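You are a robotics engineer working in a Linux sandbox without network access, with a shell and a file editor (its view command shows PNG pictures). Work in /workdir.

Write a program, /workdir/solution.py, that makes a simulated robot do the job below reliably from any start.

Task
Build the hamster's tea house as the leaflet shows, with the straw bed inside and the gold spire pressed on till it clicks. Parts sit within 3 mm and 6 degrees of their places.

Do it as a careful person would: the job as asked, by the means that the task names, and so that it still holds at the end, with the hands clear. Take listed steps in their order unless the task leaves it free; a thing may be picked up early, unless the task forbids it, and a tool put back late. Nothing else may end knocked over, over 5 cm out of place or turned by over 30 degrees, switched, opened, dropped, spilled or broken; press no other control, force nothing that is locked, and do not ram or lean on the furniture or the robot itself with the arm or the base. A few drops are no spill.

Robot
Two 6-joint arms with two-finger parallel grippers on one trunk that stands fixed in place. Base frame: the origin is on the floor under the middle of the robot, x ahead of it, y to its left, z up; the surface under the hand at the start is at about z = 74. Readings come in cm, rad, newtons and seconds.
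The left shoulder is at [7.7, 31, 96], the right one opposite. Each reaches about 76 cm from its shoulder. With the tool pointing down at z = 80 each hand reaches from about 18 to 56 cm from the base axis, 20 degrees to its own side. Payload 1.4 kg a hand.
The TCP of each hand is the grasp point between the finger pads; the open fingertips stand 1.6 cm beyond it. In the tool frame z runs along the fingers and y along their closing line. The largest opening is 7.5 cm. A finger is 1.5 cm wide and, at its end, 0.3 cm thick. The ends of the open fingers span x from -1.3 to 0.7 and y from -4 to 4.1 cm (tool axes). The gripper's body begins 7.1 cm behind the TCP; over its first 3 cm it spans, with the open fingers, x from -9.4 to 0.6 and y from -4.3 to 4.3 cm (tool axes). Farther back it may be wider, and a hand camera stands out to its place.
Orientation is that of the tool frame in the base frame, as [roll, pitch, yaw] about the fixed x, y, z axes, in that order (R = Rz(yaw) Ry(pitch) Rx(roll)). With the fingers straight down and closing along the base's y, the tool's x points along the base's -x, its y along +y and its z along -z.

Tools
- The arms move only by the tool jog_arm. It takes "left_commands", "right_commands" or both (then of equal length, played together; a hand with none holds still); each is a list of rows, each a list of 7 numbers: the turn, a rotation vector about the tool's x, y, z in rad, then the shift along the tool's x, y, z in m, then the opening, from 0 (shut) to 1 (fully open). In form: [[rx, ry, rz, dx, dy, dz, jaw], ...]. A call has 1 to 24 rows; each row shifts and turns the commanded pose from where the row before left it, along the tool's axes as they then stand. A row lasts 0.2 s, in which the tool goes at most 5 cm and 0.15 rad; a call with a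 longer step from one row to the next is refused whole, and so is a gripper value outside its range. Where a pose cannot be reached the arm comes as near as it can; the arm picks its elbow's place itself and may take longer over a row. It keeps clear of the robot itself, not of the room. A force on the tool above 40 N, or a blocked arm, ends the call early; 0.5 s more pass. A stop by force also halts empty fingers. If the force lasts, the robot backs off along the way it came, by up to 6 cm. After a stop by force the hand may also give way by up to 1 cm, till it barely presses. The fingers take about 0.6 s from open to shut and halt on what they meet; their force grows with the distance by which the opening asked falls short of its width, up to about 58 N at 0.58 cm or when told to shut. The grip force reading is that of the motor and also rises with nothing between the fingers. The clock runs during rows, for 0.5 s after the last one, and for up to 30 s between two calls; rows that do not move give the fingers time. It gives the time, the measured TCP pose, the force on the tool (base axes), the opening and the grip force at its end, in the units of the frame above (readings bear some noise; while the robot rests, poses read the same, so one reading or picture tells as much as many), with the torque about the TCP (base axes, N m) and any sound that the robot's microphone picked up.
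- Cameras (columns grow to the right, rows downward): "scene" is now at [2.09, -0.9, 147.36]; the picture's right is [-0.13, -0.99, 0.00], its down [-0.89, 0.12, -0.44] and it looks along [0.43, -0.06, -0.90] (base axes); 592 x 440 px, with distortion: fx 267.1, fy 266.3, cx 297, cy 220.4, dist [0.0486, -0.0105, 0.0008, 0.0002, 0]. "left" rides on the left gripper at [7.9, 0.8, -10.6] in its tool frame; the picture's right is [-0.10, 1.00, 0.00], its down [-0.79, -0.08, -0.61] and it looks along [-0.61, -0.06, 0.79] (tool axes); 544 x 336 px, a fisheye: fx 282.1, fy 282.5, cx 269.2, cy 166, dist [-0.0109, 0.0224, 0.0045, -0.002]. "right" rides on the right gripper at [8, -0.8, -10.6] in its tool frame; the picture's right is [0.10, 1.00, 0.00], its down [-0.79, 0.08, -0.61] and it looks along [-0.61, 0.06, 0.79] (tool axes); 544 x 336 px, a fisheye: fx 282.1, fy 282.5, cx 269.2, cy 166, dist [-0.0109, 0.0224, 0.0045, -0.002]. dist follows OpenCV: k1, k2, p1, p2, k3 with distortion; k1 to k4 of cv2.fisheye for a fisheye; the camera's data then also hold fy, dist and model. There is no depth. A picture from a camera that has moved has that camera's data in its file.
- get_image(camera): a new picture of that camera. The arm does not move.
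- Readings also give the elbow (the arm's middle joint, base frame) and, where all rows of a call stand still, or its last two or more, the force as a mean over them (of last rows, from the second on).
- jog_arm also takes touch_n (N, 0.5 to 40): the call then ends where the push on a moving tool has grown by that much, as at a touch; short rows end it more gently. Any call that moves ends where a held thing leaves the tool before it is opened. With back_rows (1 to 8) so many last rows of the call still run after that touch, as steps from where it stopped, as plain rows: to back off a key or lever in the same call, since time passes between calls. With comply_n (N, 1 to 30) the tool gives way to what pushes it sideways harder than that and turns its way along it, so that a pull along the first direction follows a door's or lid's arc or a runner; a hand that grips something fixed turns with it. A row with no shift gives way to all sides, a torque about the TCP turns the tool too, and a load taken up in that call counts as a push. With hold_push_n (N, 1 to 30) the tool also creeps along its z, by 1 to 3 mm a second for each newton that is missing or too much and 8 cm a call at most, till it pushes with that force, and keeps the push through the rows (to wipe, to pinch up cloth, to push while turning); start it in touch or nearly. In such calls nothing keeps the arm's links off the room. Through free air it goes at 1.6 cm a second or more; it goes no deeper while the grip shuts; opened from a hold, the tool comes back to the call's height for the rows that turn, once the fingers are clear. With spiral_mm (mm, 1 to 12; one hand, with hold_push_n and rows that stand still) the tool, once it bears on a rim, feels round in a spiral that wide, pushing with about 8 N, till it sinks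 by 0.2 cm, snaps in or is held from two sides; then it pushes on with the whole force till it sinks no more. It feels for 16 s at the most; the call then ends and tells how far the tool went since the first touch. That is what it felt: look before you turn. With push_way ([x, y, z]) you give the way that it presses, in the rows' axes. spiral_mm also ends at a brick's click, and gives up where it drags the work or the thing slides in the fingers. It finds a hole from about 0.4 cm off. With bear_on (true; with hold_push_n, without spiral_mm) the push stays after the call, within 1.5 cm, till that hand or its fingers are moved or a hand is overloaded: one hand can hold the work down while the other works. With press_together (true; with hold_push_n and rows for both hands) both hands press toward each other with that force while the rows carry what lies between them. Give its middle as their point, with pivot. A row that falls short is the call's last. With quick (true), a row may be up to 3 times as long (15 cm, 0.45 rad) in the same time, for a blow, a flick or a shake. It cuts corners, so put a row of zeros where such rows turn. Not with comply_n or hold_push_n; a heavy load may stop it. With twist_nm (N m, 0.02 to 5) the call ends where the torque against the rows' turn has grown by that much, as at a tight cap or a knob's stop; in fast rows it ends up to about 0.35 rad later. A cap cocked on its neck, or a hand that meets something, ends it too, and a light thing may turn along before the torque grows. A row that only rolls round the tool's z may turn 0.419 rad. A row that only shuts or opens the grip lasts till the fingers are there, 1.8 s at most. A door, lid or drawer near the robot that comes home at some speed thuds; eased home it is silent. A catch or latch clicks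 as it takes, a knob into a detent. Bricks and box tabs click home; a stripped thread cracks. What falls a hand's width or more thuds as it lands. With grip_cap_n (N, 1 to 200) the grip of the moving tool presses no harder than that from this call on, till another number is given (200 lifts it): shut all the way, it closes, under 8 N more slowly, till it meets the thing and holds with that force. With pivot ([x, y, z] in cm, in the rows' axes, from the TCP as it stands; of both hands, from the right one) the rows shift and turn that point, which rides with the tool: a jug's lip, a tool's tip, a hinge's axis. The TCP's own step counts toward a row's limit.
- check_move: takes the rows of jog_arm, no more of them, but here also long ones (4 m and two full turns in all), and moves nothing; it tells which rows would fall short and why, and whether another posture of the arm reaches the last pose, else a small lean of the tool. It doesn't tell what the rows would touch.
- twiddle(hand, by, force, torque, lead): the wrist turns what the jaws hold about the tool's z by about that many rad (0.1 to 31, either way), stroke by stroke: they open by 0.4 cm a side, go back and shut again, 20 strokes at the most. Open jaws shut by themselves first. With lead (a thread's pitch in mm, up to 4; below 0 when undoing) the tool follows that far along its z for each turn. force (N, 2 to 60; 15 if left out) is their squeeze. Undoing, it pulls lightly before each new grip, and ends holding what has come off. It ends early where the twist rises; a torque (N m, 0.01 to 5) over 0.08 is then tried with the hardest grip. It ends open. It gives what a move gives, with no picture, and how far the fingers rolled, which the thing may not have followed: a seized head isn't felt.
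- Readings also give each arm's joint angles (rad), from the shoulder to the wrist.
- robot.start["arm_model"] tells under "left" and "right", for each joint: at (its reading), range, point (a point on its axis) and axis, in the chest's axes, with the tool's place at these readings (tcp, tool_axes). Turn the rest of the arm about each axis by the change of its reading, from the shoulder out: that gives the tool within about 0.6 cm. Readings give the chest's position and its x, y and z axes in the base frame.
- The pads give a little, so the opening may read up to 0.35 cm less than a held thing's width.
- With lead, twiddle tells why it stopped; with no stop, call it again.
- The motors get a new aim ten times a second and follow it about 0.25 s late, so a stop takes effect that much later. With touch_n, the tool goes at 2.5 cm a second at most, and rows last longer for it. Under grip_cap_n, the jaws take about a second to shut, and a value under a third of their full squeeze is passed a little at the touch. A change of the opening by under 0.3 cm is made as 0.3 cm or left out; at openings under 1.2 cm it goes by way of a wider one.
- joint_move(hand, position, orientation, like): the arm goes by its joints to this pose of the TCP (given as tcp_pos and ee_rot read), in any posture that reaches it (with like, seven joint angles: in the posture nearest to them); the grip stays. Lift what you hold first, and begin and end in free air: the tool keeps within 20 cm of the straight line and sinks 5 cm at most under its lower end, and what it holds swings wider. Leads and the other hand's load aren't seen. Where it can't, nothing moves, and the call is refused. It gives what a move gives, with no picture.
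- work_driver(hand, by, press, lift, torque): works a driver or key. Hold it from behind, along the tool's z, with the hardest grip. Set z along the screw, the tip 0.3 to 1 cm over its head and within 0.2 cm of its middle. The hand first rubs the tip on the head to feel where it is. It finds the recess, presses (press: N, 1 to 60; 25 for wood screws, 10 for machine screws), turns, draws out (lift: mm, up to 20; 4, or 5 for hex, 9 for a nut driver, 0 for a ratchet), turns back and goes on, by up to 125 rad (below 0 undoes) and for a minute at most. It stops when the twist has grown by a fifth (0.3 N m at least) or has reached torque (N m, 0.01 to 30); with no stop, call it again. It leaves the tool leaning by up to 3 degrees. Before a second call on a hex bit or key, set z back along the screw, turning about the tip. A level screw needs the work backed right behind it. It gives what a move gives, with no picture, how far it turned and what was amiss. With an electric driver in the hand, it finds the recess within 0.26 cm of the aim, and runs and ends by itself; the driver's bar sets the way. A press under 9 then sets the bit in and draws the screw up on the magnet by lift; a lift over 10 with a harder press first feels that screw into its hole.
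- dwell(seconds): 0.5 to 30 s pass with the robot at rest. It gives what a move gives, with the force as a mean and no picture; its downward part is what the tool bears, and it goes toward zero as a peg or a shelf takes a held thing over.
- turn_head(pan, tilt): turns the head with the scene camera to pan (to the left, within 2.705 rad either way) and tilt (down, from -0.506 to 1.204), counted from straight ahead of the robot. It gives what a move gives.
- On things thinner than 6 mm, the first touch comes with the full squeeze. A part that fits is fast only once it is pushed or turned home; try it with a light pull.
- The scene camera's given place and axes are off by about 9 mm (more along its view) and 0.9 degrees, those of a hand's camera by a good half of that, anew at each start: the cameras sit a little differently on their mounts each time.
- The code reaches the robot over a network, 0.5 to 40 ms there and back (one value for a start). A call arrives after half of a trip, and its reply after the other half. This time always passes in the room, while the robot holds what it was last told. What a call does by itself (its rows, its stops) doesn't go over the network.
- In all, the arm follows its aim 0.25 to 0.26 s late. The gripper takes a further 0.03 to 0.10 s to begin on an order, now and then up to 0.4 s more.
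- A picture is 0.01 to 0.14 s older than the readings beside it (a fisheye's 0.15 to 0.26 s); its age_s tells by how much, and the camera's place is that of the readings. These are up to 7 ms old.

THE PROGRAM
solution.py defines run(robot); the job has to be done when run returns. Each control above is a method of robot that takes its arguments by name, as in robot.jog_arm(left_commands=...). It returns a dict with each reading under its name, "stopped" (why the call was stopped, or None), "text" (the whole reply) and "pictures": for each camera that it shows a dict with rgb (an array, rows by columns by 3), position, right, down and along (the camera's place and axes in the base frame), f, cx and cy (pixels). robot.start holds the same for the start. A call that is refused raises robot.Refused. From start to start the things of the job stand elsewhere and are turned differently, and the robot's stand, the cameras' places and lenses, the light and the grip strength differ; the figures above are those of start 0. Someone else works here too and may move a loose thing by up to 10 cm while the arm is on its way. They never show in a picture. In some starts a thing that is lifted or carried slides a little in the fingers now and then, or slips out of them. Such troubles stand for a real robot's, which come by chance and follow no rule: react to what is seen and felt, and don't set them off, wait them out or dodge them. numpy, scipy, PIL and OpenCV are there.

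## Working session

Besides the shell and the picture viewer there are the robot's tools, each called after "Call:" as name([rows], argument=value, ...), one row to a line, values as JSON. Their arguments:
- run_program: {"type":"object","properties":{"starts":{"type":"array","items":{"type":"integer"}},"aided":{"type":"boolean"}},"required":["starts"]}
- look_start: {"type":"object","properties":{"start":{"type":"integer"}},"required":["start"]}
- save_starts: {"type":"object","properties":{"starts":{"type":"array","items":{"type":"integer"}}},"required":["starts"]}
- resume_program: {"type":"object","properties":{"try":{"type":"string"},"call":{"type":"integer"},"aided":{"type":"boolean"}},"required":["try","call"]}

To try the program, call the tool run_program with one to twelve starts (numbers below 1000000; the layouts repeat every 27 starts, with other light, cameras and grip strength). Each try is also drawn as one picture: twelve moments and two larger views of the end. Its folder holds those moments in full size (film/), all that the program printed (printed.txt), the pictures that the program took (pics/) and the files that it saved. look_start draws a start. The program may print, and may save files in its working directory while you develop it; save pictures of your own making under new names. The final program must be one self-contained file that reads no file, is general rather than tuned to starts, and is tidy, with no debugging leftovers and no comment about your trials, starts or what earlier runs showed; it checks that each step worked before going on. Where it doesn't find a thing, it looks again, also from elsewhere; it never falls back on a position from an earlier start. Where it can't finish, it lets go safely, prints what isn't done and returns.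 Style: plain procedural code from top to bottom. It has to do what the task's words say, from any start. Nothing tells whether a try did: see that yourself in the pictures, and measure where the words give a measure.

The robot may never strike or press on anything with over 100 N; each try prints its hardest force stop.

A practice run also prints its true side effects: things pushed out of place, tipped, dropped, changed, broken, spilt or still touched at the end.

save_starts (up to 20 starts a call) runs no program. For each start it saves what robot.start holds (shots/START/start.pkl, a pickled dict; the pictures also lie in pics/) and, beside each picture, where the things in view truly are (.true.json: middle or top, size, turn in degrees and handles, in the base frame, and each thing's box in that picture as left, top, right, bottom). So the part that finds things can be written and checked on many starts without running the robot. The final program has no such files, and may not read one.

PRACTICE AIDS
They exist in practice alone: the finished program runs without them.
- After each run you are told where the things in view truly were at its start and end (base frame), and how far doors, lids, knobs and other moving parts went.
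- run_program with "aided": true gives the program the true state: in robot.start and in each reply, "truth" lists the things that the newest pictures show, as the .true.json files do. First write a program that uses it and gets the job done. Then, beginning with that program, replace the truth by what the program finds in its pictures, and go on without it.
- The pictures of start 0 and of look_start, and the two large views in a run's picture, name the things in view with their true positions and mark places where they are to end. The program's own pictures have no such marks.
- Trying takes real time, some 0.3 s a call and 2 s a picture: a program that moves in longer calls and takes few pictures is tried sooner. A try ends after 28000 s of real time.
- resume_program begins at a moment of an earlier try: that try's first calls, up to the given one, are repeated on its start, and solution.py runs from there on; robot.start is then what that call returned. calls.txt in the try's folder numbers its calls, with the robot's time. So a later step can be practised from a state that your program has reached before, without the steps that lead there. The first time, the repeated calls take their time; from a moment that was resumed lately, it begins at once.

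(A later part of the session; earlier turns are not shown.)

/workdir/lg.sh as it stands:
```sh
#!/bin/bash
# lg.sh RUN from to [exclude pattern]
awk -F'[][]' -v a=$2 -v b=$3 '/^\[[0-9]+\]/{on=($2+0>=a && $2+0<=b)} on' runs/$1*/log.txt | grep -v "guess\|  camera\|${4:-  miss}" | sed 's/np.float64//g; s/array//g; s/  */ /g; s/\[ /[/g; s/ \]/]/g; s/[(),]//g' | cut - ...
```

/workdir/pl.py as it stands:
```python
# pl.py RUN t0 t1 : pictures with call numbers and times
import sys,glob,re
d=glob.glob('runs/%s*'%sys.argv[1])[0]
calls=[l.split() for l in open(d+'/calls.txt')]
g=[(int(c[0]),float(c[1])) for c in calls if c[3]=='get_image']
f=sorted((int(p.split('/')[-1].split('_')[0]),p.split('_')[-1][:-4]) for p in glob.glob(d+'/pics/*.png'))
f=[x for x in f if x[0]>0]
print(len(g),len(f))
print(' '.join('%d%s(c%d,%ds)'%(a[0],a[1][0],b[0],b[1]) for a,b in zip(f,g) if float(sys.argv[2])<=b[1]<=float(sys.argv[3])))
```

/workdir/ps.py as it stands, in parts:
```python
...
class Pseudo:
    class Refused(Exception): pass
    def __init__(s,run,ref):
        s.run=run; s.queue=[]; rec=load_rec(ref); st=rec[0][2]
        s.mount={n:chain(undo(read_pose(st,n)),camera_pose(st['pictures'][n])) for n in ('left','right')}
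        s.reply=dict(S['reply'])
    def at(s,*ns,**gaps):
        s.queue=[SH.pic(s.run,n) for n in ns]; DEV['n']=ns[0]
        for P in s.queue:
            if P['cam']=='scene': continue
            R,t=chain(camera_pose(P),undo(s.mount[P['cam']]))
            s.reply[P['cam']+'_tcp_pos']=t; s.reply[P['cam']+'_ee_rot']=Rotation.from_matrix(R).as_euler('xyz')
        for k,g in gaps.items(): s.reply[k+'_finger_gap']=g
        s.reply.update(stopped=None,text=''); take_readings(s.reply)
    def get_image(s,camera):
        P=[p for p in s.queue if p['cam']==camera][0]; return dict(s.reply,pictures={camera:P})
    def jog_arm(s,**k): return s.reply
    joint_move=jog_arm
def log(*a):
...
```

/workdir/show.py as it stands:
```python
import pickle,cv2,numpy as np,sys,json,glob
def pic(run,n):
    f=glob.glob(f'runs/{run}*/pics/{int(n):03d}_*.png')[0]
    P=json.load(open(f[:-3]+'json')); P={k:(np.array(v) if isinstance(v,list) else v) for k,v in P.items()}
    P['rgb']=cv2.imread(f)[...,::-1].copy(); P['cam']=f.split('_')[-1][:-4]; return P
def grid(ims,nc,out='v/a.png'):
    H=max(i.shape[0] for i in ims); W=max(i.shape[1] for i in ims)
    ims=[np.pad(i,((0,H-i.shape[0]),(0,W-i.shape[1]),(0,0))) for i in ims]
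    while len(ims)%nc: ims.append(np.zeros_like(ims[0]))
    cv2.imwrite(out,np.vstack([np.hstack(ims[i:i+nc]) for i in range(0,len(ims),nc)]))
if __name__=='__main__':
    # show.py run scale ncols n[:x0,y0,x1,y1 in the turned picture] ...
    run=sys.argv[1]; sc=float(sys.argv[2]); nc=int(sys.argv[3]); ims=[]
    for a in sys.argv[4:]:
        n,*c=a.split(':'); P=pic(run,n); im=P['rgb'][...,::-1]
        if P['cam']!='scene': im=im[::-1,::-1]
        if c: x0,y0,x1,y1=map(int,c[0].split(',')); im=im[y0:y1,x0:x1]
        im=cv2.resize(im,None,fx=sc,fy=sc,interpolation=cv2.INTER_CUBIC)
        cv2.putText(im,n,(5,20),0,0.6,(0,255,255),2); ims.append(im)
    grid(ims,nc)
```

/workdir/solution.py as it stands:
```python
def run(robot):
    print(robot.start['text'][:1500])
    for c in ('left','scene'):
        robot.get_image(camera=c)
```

```bash
cd /workdir && ./lg.sh 035_start276 30 215 'miss \|widen\|follow\|lower\|line up\|look ' 170 | head -70; python3 pl.py 034_start276 0 300; cat runs/034_start276/calls.txt | sed -n 40,156p | awk '{printf "%s %s %s; ", $1,$2,$4}' | sed 's/jog_arm/j/g; s/get_image/IMG/g; s/joint_move/A/g'
```

```text
[31] find bed 0.81 t [-15.16 32.36 -0.04] r [-9.6 -28.9 40.2]
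[33] find spire 0.00 t [0. 0. -50.] r [0. 0. 0.]
[39] find spire 0.64 t [18.03 -25.42 -0.96] r [-98.3 44.7 98.3]
[44] find spire 0.73 t [18.1 -24.87 -0.97] r [-121.8 11.1 121.8]
[44] ===== surveyed robot t 74.50 real 73.07 cpu 12.66
[44] hemmed in spire False
[44] hemmed in pointed roof False
[44] hemmed in storey False
[44] ===== step 0 bed robot t 74.50 real 73.48 cpu 13.04
[48] find bed 0.53 t [-15.41 32.59 -0.04] r [-10.1 -28.8 40.]
[53] find bed 0.81 t [-15.17 32.37 -0.01] r [-9.5 -28.9 40.2]
[53] plan left 11.48 open 0.40 lean 25.78 t [-17.06 29.08 0.8] r [-113. -113. 25.9] to t [-15.17 32.37 -0.01] r [-9.5 -28.9 40.2] 
[58] part bed 0.91 [0.01 -0.04 -0.12 -1.23 0.74 -0.3] t [-15.17 32.32 -0.13] r [-10.4 -27.7 40.2]
[58] find bed 0.89 t [-15.17 32.31 -0.14] r [-10.5 -27.7 40.3]
[61] part bed 0.91 [0.01 0.01 0.03 0.47 0.17 -0.14] t [-15.16 32.33 -0.11] r [-10. -27.7 40.]
[69] astride [0.03 -0.05 0.02 0. -0. -0.] [-0.2 -0.4 -0.5]
[73] drawn [-0.1 -0.09 -0.09 -0. 0. -0.01] [-0.3 0.1 0.9]
[78] drawn [-0.21 -0.31 -0.17 -0.02 0.01 -0.01] [-1.1 -0.4 0.2]
[83] drawn [-0.4 -0.56 -0.37 -0.05 0.03 -0.03] [-0.5 0.7 1.0]
[88] drawn [-0.61 -0.99 -0.54 -0.12 0.08 -0.01] [0.2 0.5 0.2]
[93] drawn [-1.08 -1.47 -0.8 -0.16 0.11 -0.03] [0.2 -1.0 0.2]
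[96] drawn [-2.41 -1.99 -0.91 -0.23 0.21 -0.] [0.5 -1.8 1.1]
[101] part bed 0.77 [-0.73 0.3 -0.57 -4.83 26.51 16.16] t [-14.63 34.16 -0.13] r [-1.1 -1.7 57.6]
[101] find bed 0.81 t [-14.64 34.16 -0.13] r [-1. -1.6 57.6]
[103] find bed 0.50 t [-14.56 34.23 -0.13] r [-0.9 -1.6 57.1]
[108] find bed 0.82 t [-14.53 34.11 -0.15] r [-0.8 -1.5 57.3]
[108] plan right 1.27 open 2.56 lean 30.00 t [-8.2 31.38 6.5] r [-110.4 110.4 29.6] to t [-8.2 33.5 0.] r [0. 0. 0.] 1.0 0.0
[115] part wall 0.81 [0. 0.05 0. -0.1 0.04 -0.1] t [-8.2 33.55 0.] r [-0.1 0. -0.1]
[118] part wall 0.83 [-0.01 0.05 0. 0.16 0.07 -0.05] t [-8.21 33.6 0.] r [0.1 0.1 -0.2]
[123] gap 0.35 force 31.50
[126] plan left 7.98 open 7.50 lean 21.67 t [-13.5 35.82 2.18] r [76.8 -141.4 16.4] to t [1.5 0. 1.2] r [0. 0. 180.] 0.3 0
[131] part bed 0.86 [-0.08 0.09 -0.01 0.12 0.24 -0.18] t [-14.61 34.19 -0.16] r [-0.6 -1.3 57.1]
[131] find bed 0.87 t [-14.62 34.2 -0.16] r [-0.3 -1.2 57.1]
[134] part bed 0.84 [0. 0. 0.01 0.41 0.22 0.13] t [-14.62 34.2 -0.15] r [0.2 -1.2 57.3]
[139] gap 5.53 force 16.50
[145] part bed 0.89 [-0.01 0.01 -0.08 -0.12 2.18 -0.1] t [1.57 0.23 3.71] r [3.5 0.3 -179.5]
[154] part bed 0.87 [-0. 0. 0.01 -0.03 0.72 -0.01] t [1.65 -0.19 2.02] r [1.6 -1.1 -179.7]
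[162] part bed 0.91 [-0.01 -0. 0.01 -0. -0.17 -0.02] t [1.49 0.08 1.2] r [0.6 0.2 -179.7]
[167] part bed 0.87 [0.02 0.08 -0.09 0.27 -0.88 0.36] t [1.52 0.08 1.11] r [1.4 0.4 -179.6]
[167] placed 0.87 [-0.02 -0.08 0.09 -0.27 0.88 -0.36]
[169] part wall 0.90 [-0.07 0. -0.06 0.56 -1.53 0.19] t [-12.67 -35.52 16.57] r [-21.7 21.8 -88.5]
[174] watch None
[176] part wall 0.96 [-0.01 -0. 0.02 0.01 -0.03 0.02] t [-8.21 33.7 3.62] r [0.2 -0.8 -0.]
[181] part wall 0.89 [-0. -0. 0. 0.02 0.05 0.02] t [-8.12 33.65 1.67] r [0.5 -0. -0.]
[203] part wall 0.88 [-0. -0. -0. -0.07 0.23 0.03] t [-8.17 33.51 0.15] r [-0.4 0.4 -0.]
[208] part wall 0.84 [0. -0.02 -0.05 0.75 0.11 0.21] t [-8.2 33.48 -0.05] r [0.8 0.1 0.2]
[208] placed 0.84 [-0. 0.02 0.05 -0.75 -0.11 -0.21]
[208] ===== step 1 post robot t 314.00 real 457.29 cpu 36.33
[208] plan left 1.17 open 4.00 lean 30.00 t [11.78 18. 6.44] r [0. 150. 0.] to t [5.7 -5.4 1.2] r [-0. -0. -90.] 1.0 0
[215] part post 0.65 [0.02 -0. -0.01 0.01 0.04 -0.07] t [11.82 18. 0.99] r [0. 0. -0.1]
33 33
11s(c9,12s) 12s(c10,12s) 17l(c14,19s) 19l(c16,20s) 26r(c21,32s) 28r(c23,33s) 31s(c25,37s) 32s(c26,41s) 38l(c31,48s) 41s(c33,53s) 48l(c39,63s) 54r(c44,72s) 59s(c48,83s) 65l(c53,90s) 72l(c58,101s) 75l(c61,105s) 119l(c99,149s) 122s(c101,155s) 127l(c106,162s) 130s(c108,167s) 135l(c113,175s) 138s(c115,180s) 143l(c120,187s) 146s(c122,192s) 151l(c127,200s) 154s(c129,205s) 159l(c134,212s) 162s(c136,218s) 167l(c141,225s) 170s(c143,230s) 175l(c148,238s) 178s(c150,243s) 183l(c155,250s)
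40 69.2 j; 41 69.9 A; 42 71.4 j; 43 72.6 j; 44 72.6 IMG; 45 79.0 j; 46 79.8 j; 47 83.5 j; 48 83.6 IMG; 49 87.5 j; 50 88.2 A; 51 89.8 j; 52 90.9 j; 53 90.9 IMG; 54 95.3 j; 55 99.5 j; 56 100.2 A; 57 101.3 j; 58 101.4 IMG; 59 104.4 j; 60 105.5 j; 61 105.5 IMG; 62 106.8 j; 63 107.7 j; 64 108.7 j; 65 109.6 j; 66 110.5 j; 67 111.5 j; 68 112.4 j; 69 113.4 j; 70 114.3 j; 71 115.2 j; 72 116.2 j; 73 117.2 j; 74 118.1 j; 75 119.0 j; 76 120.0 j; 77 121.7 j; 78 122.7 j; 79 123.6 j; 80 124.5 j; 81 126.3 j; 82 127.2 j; 83 128.2 j; 84 129.1 j; 85 130.9 j; 86 131.8 j; 87 132.8 j; 88 133.8 j; 89 135.5 j; 90 137.3 j; 91 139.0 j; 92 140.8 j; 93 142.5 j; 94 143.4 j; 95 144.4 j; 96 145.3 j; 97 148.1 j; 98 149.2 j; 99 149.2 IMG; 100 155.0 j; 101 155.0 IMG; 102 158.9 j; 103 159.7 A; 104 161.6 j; 105 162.8 j; 106 162.8 IMG; 107 167.9 j; 108 167.9 IMG; 109 171.9 j; 110 172.6 A; 111 174.2 j; 112 175.3 j; 113 175.3 IMG; 114 180.3 j; 115 180.3 IMG; 116 184.4 j; 117 185.1 A; 118 186.7 j; 119 187.8 j; 120 187.8 IMG; 121 192.9 j; 122 192.9 IMG; 123 196.9 j; 124 197.7 A; 125 199.2 j; 126 200.3 j; 127 200.4 IMG; 128 205.4 j; 129 205.4 IMG; 130 209.4 j; 131 210.1 A; 132 211.7 j; 133 212.8 j; 134 212.9 IMG; 135 218.0 j; 136 218.0 IMG; 137 222.0 j; 138 222.8 A; 139 224.3 j; 140 225.4 j; 141 225.5 IMG; 142 230.6 j; 143 230.7 IMG; 144 234.7 j; 145 235.4 A; 146 237.0 j; 147 238.1 j; 148 238.2 IMG; 149 243.3 j; 150 243.3 IMG; 151 247.4 j; 152 248.1 A; 153 249.7 j; 154 250.8 j; 155 250.9 IMG; 156 256.0 j; 
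```

```bash
cat /tmp/bash_jobs.1000/36027dc33cd6/stdout /tmp/bash_jobs.1000/36027dc33cd6/stderr; cd /workdir; python3 show.py 034_start276 1.2 2 72 119 127 135
```

```text
b 247 share [0.64 0.83 0.91] sigma [0.03 0.04 0.07] still [0.   0.01 0.06] slid [0.03 0.07 0.12 1.29] bad 19 small [0.03 0.05 0.11 0.64] bad 14
bx 247 share [0.67 0.84 0.91] sigma [0.03 0.04 0.07] still [0.   0.01 0.14] slid [0.02 0.05 0.08 0.22] bad 4 small [0.02 0.04 0.06 0.28] bad 2
by 247 share [0.67 0.84 0.91] sigma [0.03 0.04 0.07] still [0.   0.02 0.14] slid [0.02 0.03 0.06 0.2 ] bad 3 small [0.01 0.02 0.05 0.12] bad 0
bz 247 share [0.67 0.84 0.91] sigma [0.03 0.04 0.09] still [0.   0.02 0.16] slid [0.03 0.06 0.1  0.64] bad 10 small [0.02 0.04 0.07 0.29] bad 3
   ['033_start110', 666, 7] [0.86 0.05 0.05 1.66 0.04 0.88 0.32 0.22 2.54 0.04 0.83 0.11 0.04 0.69 0.04]
   ['033_start112', 461, 8] [0.76 0.02 0.02 0.08 0.06 0.76 0.22 0.16 2.06 0.08 0.78 0.08 0.08 0.36 0.07]
   ['033_start128', 504, 8] [0.9  0.01 0.01 0.02 0.07 0.93 0.5  0.5  3.08 0.09 0.91 0.11 0.06 1.6  0.08]
   ['033_start133', 516, 7] [0.95 0.01 0.01 0.08 0.04 0.92 0.25 0.2  2.37 0.04 0.95 0.17 0.17 0.51 0.03]
   ['033_start138', 329, 9] [0.9  0.   0.   0.02 0.04 0.83 0.25 0.22 2.84 0.06 0.91 0.02 0.02 0.53 0.05]
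   ['033_start140', 456, 8] [0.87 0.02 0.   0.05 0.04 0.88 0.19 0.16 0.95 0.05 0.87 0.09 0.04 0.58 0.05]
   ['033_start156', 688, 7] [0.84 0.02 0.01 0.12 0.03 0.84 0.21 0.16 1.2  0.04 0.8  0.1  0.08 0.78 0.03]
   ['035_start276', 525, 10] [0.94 0.03 0.03 0.2  0.04 0.63 0.75 0.64 7.16 0.09 0.94 0.02 0.02 0.11 0.04]
   ['035_start276', 586, 8] [0.89 0.01 0.   0.06 0.03 0.81 0.22 0.19 1.53 0.04 0.85 0.18 0.15 1.3  0.04]
   ['035_start276', 590, 8] [0.89 0.   0.   0.01 0.03 0.86 0.27 0.26 1.66 0.05 0.83 0.17 0.13 1.18 0.04]
   ['035_start279', 537, 8] [0.85 0.01 0.   0.05 0.04 0.81 0.1  0.05 0.76 0.05 0.78 0.29 0.29 0.8  0.06]
   ['035_start279', 554, 8] [0.86 0.01 0.   0.01 0.04 0.83 0.26 0.11 1.03 0.06 0.78 0.35 0.28 1.89 0.06]

real	13m16.112s
user	25m15.678s
sys	0m1.759s
```

View /workdir/v/a.png

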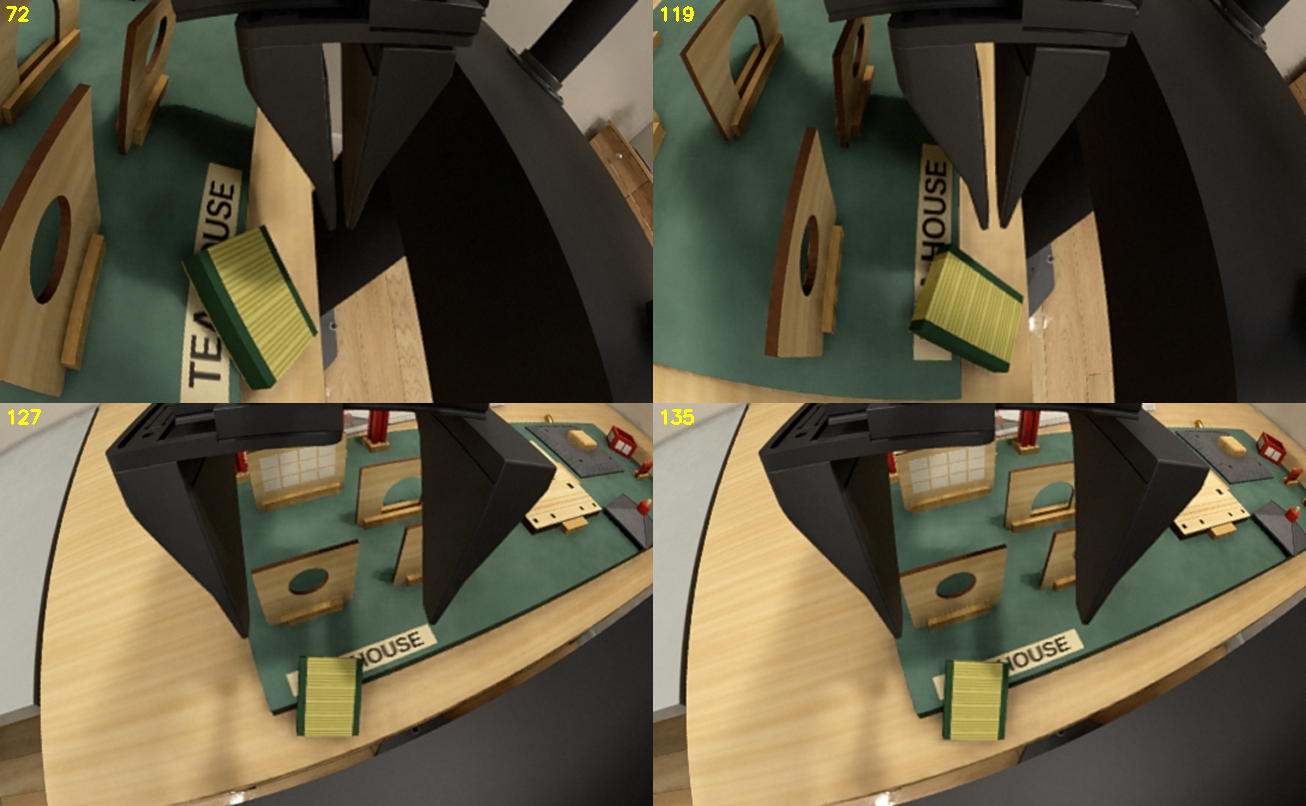

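```bash
cd /workdir && for s in 110 134 156 137 128; do echo == $s; awk '/===== step 8/{on=1} /===== step 9/{on=0} on' runs/033_start$s/log.txt | grep "plan\|watch\|lowered\|placed\|TROUBLE" | sed 's/  */ /g' | cut -c1-150; done; ./lg.sh 033_start110 520 600 'miss \|widen\|follow\|look ' 150 | head -70
```

```text
== 110
[491] plan left 15.42 open 2.56 lean 7.50 t [ 5.2 29.95 6.55] r [-123.4 -123.4 -8.1] to t [-8.2 22.5 0. ] r [0. 0. 0.] (1.0, 0.0)
[512] watch t [-23.49 5.42 16.01] r [-53.1 128.2 21. ]
[545] lowered 1.12 [-0.1 0.01 -1.12 0.02 -0.28 0.3 ]
[574] lowered 1.14 [-0.06 -0. -1.14 0.11 -0.1 -0.09]
[597] lowered 1.16 [-0.14 -0.07 -1.16 0.08 0.39 -0.03]
[618] lowered 0.06 [ 0.1 -0.01 -0.06 0.26 -0.59 -0.07]
[624] placed 0.65 [-0.01 -0.07 0.02 0.31 -2.91 -0.44]
[624] plan left 9.53 open 2.56 lean 45.38 t [-7.86 22.85 6.42] r [101.3 -98.4 39.3] to t [5.7 0. 5.7] r [0. 0. 0.] (2.7, 4.5)
[649] watch t [-6.92 -8.49 23.73] r [-38.2 142.6 11.4]
[691] lowered -0.21 [ 0.21 0.03 0.21 0.52 -1.16 -0.36]
[697] placed 0.31 [-0.01 -0.02 -0.01 0.13 -0.15 0.19]
== 134
[493] plan left 18.93 open 2.56 lean 22.50 t [ 5.2 33.02 6.52] r [-114.9 -114.9 -22.9] to t [-0.8 21.5 0. ] r [0. 0. 0.] (1.0, 0.0)
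[508] watch t [-14.69 7.47 9.96] r [-49.6 119.9 24.3]
[552] lowered 1.12 [-0.08 0.01 -1.12 -0.13 -0.06 0.19]
[585] lowered 1.11 [-0.09 0.01 -1.11 -0.24 0.18 0.11]
[620] lowered 1.14 [-0.15 -0.11 -1.14 -0.56 -0.02 0.15]
[638] lowered 0.02 [ 0.08 0.02 -0.02 0.06 -0.33 0.05]
[644] placed 0.73 [ 0.02 -0.02 0. 0.24 0.04 -0.01]
[644] plan left 11.99 open 2.56 lean 52.74 t [-0.82 21.82 6.41] r [ 95.7 -95.7 47.5] to t [5.7 0. 5.7] r [0. 0. 0.] (2.7, 4.5)
[660] watch t [-8.72 -3.8 16.07] r [-16.7 126.9 8.2]
[710] lowered -0.11 [-0.02 0.02 0.11 -0.19 -0.16 -0.14]
[716] placed 0.44 [ 0. -0.02 -0. 0.25 0.07 -0.16]
== 156
[507] plan left 18.86 open 2.56 lean 22.50 t [ 5.2 33.02 6.52] r [-114.9 -114.9 -22.9] to t [-0.8 21.5 0. ] r [0. 0. 0.] (1.0, 0.0)
[521] watch t [-30.6 2.15 22.07] r [-35.7 133.4 14. ]
[569] lowered 1.07 [-0.07 -0.11 -1.07 -0.64 0.12 0.34]
[601] lowered 1.06 [ 0.1 -0.1 -1.06 -0.79 -0. 0.42]
[632] lowered 1.15 [-0.17 0.01 -1.15 0.47 0.35 -0.11]
[657] lowered 0.04 [ 0.01 0.01 -0.04 0. -0.6 -0.02]
[663] placed 0.92 [-0.02 0.06 -0.02 -0.5 -0.13 -0.37]
[663] plan left 11.45 open 2.56 lean 52.00 t [-0.77 21.66 6.44] r [ 96.6 -95.8 47. ] to t [5.7 0. 5.7] r [0. 0. 0.] (2.7, 4.5)
[678] watch t [-8.63 -4.78 23.87] r [-19.3 146.2 5.6]
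[716] lowered 2.77 [-0.06 0.11 -2.77 1.05 -1.23 1.21]
[752] lowered -0.51 [ 0.08 0.08 0.51 1.07 -1.53 -0.09]
[758] placed 0.43 [-0.05 0. 0.09 -0.09 -2.65 -0.38]
== 137
[595] plan left 15.64 open 2.56 lean 7.50 t [ 5.2 29.95 6.55] r [-123.4 -123.4 -8.1] to t [-0.8 21.5 0. ] r [0. 0. 0.] (1.0, 0.0)
[613] watch t [-18.4 3.29 11.8 ] r [-49.6 119.7 24.4]
[647] lowered 1.12 [-0.11 0.02 -1.12 0.26 0.45 0.21]
[671] lowered 0.04 [ 0.06 0.11 -0.04 0.26 -0.68 0.09]
[677] placed 0.78 [-0.01 0.07 -0.01 0.05 0.25 -0.16]
[677] plan left 9.64 open 2.56 lean 45.05 t [-0.82 21.69 6.46] r [ 100.9 -100.9 42.1] to t [5.7 0. 5.7] r [0. 0. 0.] (2.7, 4.5)
[694] watch t [-6.98 -7.44 16.35] r [-33.2 124. 16.4]
[752] lowered -0.08 [ 0.14 -0.09 0.08 -0.52 -1.33 -0.3 ]
[758] placed 0.22 [-0.02 0. -0. -0.02 -0.29 -0.17]
[764] placed 0.43 [-0.41 -0.04 -0.53 2.76 -6.69 -1.64]
[769] placed 0.33 [-0.02 -0. -0.05 -1.32 -0.5 0.66]
== 128
[535] plan left 6.09 open 2.56 lean 15.00 t [ 5.2 30.09 6.54] r [119.3 119.3 -15.7] to t [-8.2 22.5 0. ] r [0. 0. 0.] (1.0, 0.0)
[551] watch t [-24.79 12.37 18.98] r [-38.4 143.3 11.1]
[572] lowered 0.04 [ 0. -0.01 -0.04 -0.34 -0.62 -0.04]
[578] placed 0.97 [-0.01 -0.01 -0.02 -0.07 -0.71 0.03]
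[578] plan right 2.47 open 2.56 lean 30.08 t [-8.1 22.33 6.53] r [-110.4 110.8 30.4] to t [5.7 0. 3.2] r [0. 0. 0.] (5.2, 2)
[596] watch t [-12.85 4.62 17.5 ] r [ 16.7 127. -8.2]
[637] lowered -0.14 [ 0.08 0. 0.14 -0.08 -0.19 -0.36]
[643] placed 0.73 [-0. -0. -0.01 0.03 -0.05 -0.05]
[523] part wall 0.80 [0. -0. -0.01 -0.04 -0.19 0.05] t [-7.99 22.39 1.54] r [-0.7 -0.5 -0.1]
[523] line up False 1 [0.04 0.05 -0.09 0.51 -0.23 0.06]
[523] lower 1.54 [-0.21 0.11 -1.54 0.68 0.54 0.05] F [0.6 0.7 0.4]
[524] lower 1.14 [-0.08 0.04 -1.14 0.4 0.08 0.11] F [2.9 -0.7 -0.2]
[525] lower 1.12 [-0.07 0.01 -1.12 0.4 0.07 0.11] F [0.0 -0.2 0.2]
[526] lower 1.12 [-0.07 0.03 -1.12 0.4 0.08 0.11] F [0.8 -0.2 0.4]
[527] lower 1.13 [-0.09 0.1 -1.13 0.4 0.08 0.17] F [0.6 -0.6 0.6]
[528] lower 1.13 [-0.06 0.06 -1.13 0.24 -0.04 0.27] F [-2.1 -0.1 0.8]
[529] lower 1.09 [-0.04 0.09 -1.09 0.24 -0.04 0.27] F [-2.4 0.2 2.5]
[530] lower 1.08 [-0.1 0.06 -1.08 0.12 0.01 0.28] F [-1.1 0.1 4.5]
[531] lower 1.08 [-0.07 0.04 -1.08 0.13 -0.1 0.26] F [-2.9 0.9 4.3]
[532] lower 1.04 [-0.07 0.03 -1.04 0.13 -0.1 0.26] F [-4.7 0.7 3.9]
[533] lower 1.09 [-0.11 0.06 -1.09 0.13 -0.16 0.26] F [-0.2 0.2 1.4]
[534] lower 1.10 [-0.09 0.02 -1.1 0.13 -0.16 0.26] F [-1.5 -0.1 2.6]
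[535] lower 1.10 [-0.1 -0. -1.1 0.13 -0.16 0.2] F [0.6 -0.3 2.2]
[536] lower 1.10 [-0.1 0.02 -1.1 0.13 -0.16 0.26] F [0.1 -1.1 2.8]
[537] lower 1.07 [-0.08 0.05 -1.07 0.02 -0.27 0.35] F [-3.9 0.5 3.7]
[538] lower 1.07 [-0.08 0.03 -1.07 0.02 -0.27 0.24] F [-2.7 0.4 4.0]
[539] lower 1.07 [-0.09 0.02 -1.07 0.02 -0.27 0.24] F [-1.7 0.3 4.0]
[540] lower 1.07 [-0.06 0.01 -1.07 0.02 -0.32 0.23] F [-5.3 2.0 4.4]
[541] lower 1.06 [-0.07 -0. -1.06 0.02 -0.33 0.23] F [-3.7 1.4 4.4]
[545] part wall 0.74 [-0. -0. -0.01 0.01 0.02 0.05] t [-8.1 22.49 1.12] r [-0. 0.3 -0.3]
[545] lowered 1.12 [-0.1 0.01 -1.12 0.02 -0.28 0.3]
[550] part wall 0.73 [-0. -0.01 -0. 0.12 0.09 0.17] t [-7.92 22.45 2.52] r [0. 0.1 -0.4]
[550] line up False 0 [-0.03 0. -0.95 -0.18 -0.88 0.44]
[554] part wall 0.69 [0. 0. -0. -0.03 -0.15 0.01] t [-7.88 22.41 1.64] r [-0.3 -0.9 0.1]
[554] line up False 1 [-0.07 0.04 -0.07 0.15 0.13 -0.12]
[554] lower 1.64 [-0.32 0.09 -1.64 0.3 0.91 -0.12] F [0.1 0.7 -0.1]
[555] lower 1.25 [-0.08 0.06 -1.25 0.16 0.17 -0.04] F [-0.3 0.5 -2.0]
[556] lower 1.11 [-0.01 0.07 -1.11 0.05 -0. -0.01] F [-0.7 0.1 0.2]
[557] lower 1.10 [-0.02 0.09 -1.1 0.05 -0. -0.01] F [-0.6 -0.3 0.0]
[558] lower 1.10 [-0.04 0.1 -1.1 0.05 0.11 0.01] F [0.8 -0.1 1.7]
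[559] lower 1.10 [-0.04 0.11 -1.1 0.05 0.11 0.01] F [1.3 -0.8 0.6]
[560] lower 1.10 [-0.04 0.04 -1.1 0.05 0.05 -0.11] F [3.7 -1.0 1.7]
[561] lower 1.06 [-0.03 0.02 -1.06 -0.06 -0. -0.12] F [-0.8 0.4 4.3]
[562] lower 1.10 [-0.05 0.02 -1.1 0.05 0.11 -0.05] F [1.1 -0.8 2.4]
[563] lower 1.11 [-0.02 -0.01 -1.11 -0.06 -0.01 -0.06] F [-0.9 -0.7 1.0]
[564] lower 1.10 [-0.04 -0.11 -1.1 -0.06 -0.01 -0.18] F [-1.7 -1.5 2.2]
[565] lower 1.10 [-0.04 -0.11 -1.1 -0.06 -0.06 -0.19] F [-3.1 0.3 0.5]
[566] lower 1.05 [-0.03 -0.05 -1.05 0.05 -0.12 -0.19] F [-2.9 1.0 2.5]
[567] lower 1.05 [-0.04 -0.1 -1.05 -0.06 -0.12 -0.19] F [-3.9 -0.2 3.6]
[568] lower 1.03 [0.09 -0.05 -1.03 0.06 -0.39 -0.17] F [-5.6 0.0 2.2]
[569] lower 1.03 [-0.06 -0.07 -1.03 -0.06 -0.12 -0.19] F [-4.5 0.5 4.6]
[570] lower 1.03 [0.06 -0. -1.03 -0.05 -0.4 -0.06] F [-4.7 0.9 3.3]
[574] part wall 0.77 [0.01 0. -0.02 -0.02 -0.14 0.] t [-8.14 22.5 1.14] r [-0.1 0.1 0.1]
[574] lowered 1.14 [-0.06 -0. -1.14 0.11 -0.1 -0.09]
[579] part wall 0.73 [0. -0. -0.01 0.15 -0. 0.12] t [-7.82 22.43 2.47] r [-0.2 -0.4 0.]
[579] line up False 0 [-0.06 0.06 -0.87 0.05 -0.42 -0.01]
[583] part wall 0.76 [-0. -0. 0. -0.06 0.02 -0.06] t [-8.06 22.49 1.37] r [-0.2 -0.5 0.1]
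[583] line up False 1 [0.18 -0.01 0.22 0.03 -0.26 -0.08]
[583] lower 1.37 [-0.07 0.05 -1.37 0.19 0.51 -0.08] F [0.0 0.1 -0.4]
[584] lower 1.15 [-0.03 0.1 -1.15 0.19 0.34 0.01] F [1.5 0.0 -0.3]
[585] lower 1.12 [-0.03 0.06 -1.12 0.08 0.34 0.01] F [-0.9 -0.3 0.3]
[586] lower 1.12 [-0.03 0.06 -1.12 0.08 0.34 0.01] F [-1.9 -0.9 0.1]
[587] lower 1.12 [-0.06 0.07 -1.12 0.08 0.45 0.03] F [-0.5 0.2 0.5]
[588] lower 1.13 [-0.04 -0. -1.13 0.02 0.34 0.01] F [-2.0 0.0 1.6]
[589] lower 1.09 [-0.05 0.04 -1.09 0.02 0.34 0.01] F [-3.1 1.7 3.3]
[590] lower 1.07 [-0.06 0.04 -1.07 0.02 0.34 0.13] F [-2.7 -0.2 4.3]
[591] lower 1.06 [-0.06 0.04 -1.06 0.02 0.34 0.13] F [-2.2 0.0 4.7]
[592] lower 1.06 [0.04 -0. -1.06 -0.08 0.17 0.05] F [-4.5 1.0 3.4]
[593] lower 1.09 [-0. 0.04 -1.09 0.03 0.23 0.11] F [-4.3 1.5 3.9]
[597] part wall 0.78 [0. 0. -0.01 -0.04 -0.11 0.] t [-8.06 22.57 1.16] r [-0.1 -0.4 0.]
[597] lowered 1.16 [-0.14 -0.07 -1.16 0.08 0.39 -0.03]
```

```bash
cd /workdir && ls && wc -l src/* && cat build.py && cat ed.py
```

```text
HB.pkl
HB2.pkl
HB279.pkl
T.pkl
V.pkl
a1.txt
a2.txt
an10.py
an11.py
an12.py
an13.py
an14.py
an4.py
an5.py
an6.py
an7.py
an8.py
an9.py
b1.py
b2.py
b3.py
b4.py
b5.py
b6.py
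b7.py
bl.py
bl2.py
bl3.py
bl4.py
build.py
c1.py
chk.py
dev_035.py
e1.py
e10.py
e11.py
e12.py
e2.py
e3.py
e4.py
e5.py
e6.py
e7.py
e8.py
e9.py
ed.py
exlib.py
f1.py
f2.py
f3.py
fake.py
final_034.py
g1.py
hb.py
hb2.py
hb3.py
hb4.py
hb5.py
hbr.py
head.py
hj.py
hs.py
kin.py
kin2.py
lab.py
last.py
lay.py
lg.sh
lim.py
log.pkl
log.txt
lw.py
m1.py
m2.py
mj.py
mkck.py
mod.py
mont.py
mot.py
off.py
ov.py
p279.py
par.py
pf.py
pf2.py
pf3.py
pf4.py
pf5.py
pics
pl.py
plot.py
pr.py
ps.py
q1.py
q2.py
q3.py
reach.py
rect.py
runs
s1.py
s2.py
s3.py
s4.py
s5.py
s6.py
shots
show.py
sm.sh
solution.py
sp.py
src
src_018
src_024
src_028
src_029
src_030
src_031
src_032
src_033
src_old1
start0
sv.py
sv0.txt
sv1.txt
t1.py
t10.py
t11.py
t12.py
t13.py
t14.py
t15.py
t16.py
t17.py
t18.py
t19.py
t2.py
t20.py
t3.py
t4.py
t5.py
t6.py
t7.py
t8.py
t9.py
tl.py
top.py
tr.py
tri.py
v
vis.py
w1.py
w2.py
w3.py
x1.py
x2.py
x3.py
x4.py
x5.py
x6.py
zm.py
zp.py
    70 src/dev.py
   100 src/p1_geo.py
   338 src/p2_vis.py
   162 src/p3_kit.py
   242 src/p4_arm.py
   408 src/p5_plan.py
   285 src/p6_see.py
   186 src/p7_pick.py
   248 src/p8_place.py
   211 src/p9_job.py
  2250 total
"""build.py [final] | [resume RUN CALL] [extra files]: makes solution.py from src/"""
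import glob,sys,re,base64
def source(final=False,extra=()):
    out=[]
    for f in sorted(glob.glob('/workdir/src/p*.py')):
        s=open(f).read()
        if final: s=''.join(l for l in s.splitlines(True) if not l.rstrip().endswith('#D'))
        out.append(s.rstrip('\n')+'\n\n\n')
        if not final and 'p1_' in f: out.append(open('/workdir/src/dev.py').read()+'\n\n')
    for f in extra: out.append(open(f).read()+'\n\n')
    return ''.join(out).rstrip('\n')+'\n'
if __name__=='__main__':
    a=sys.argv[1:]
    if a[:1]==['final']: s=source(True)
    elif a[:1]==['resume']:
        ck=glob.glob('runs/%s*/ck_%04d.pkl'%(a[1],int(a[2])))[0]
        s=source(False,a[3:])+"\nDEV['resume'] = %r; DEV['n'] = %d\n"%(base64.b64encode(open(ck,'rb').read()),int(a[2]))
    else: s=source(False,a)
    open('solution.py','w').write(s); compile(s,'solution.py','exec'); print(len(s.splitlines()),'lines')
def edit(name):
    import glob
    return E(glob.glob('/workdir/src/%s*.py'%name)[0])
class E:
    def __init__(s,p): s.p=p; s.s=open(p).read()
    def sub(s,a,b):
        assert s.s.count(a)==1,(s.s.count(a),a); s.s=s.s.replace(a,b); return s.save()
    def span(s,a,b,new):
        i=s.s.index(a); j=s.s.index(b,i+1) if b else len(s.s); s.s=s.s[:i]+new+s.s[j:]; return s.save()
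    def func(s,name,new):
        import re
        m=re.search(r'^def %s\(.*?(?=^\S|\Z)'%name,s.s,re.S|re.M) if False else None
        i=s.s.index('def %s('%name); lines=s.s[i:].split('\n'); k=1
        while k<len(lines) and (lines[k]=='' or lines[k][0]==' '): k+=1
        s.s=s.s[:i]+(new.strip('\n')+'\n\n\n' if new else '')+'\n'.join(lines[k:]); return s.save()
    def save(s): open(s.p,'w').write(s.s); return s
```

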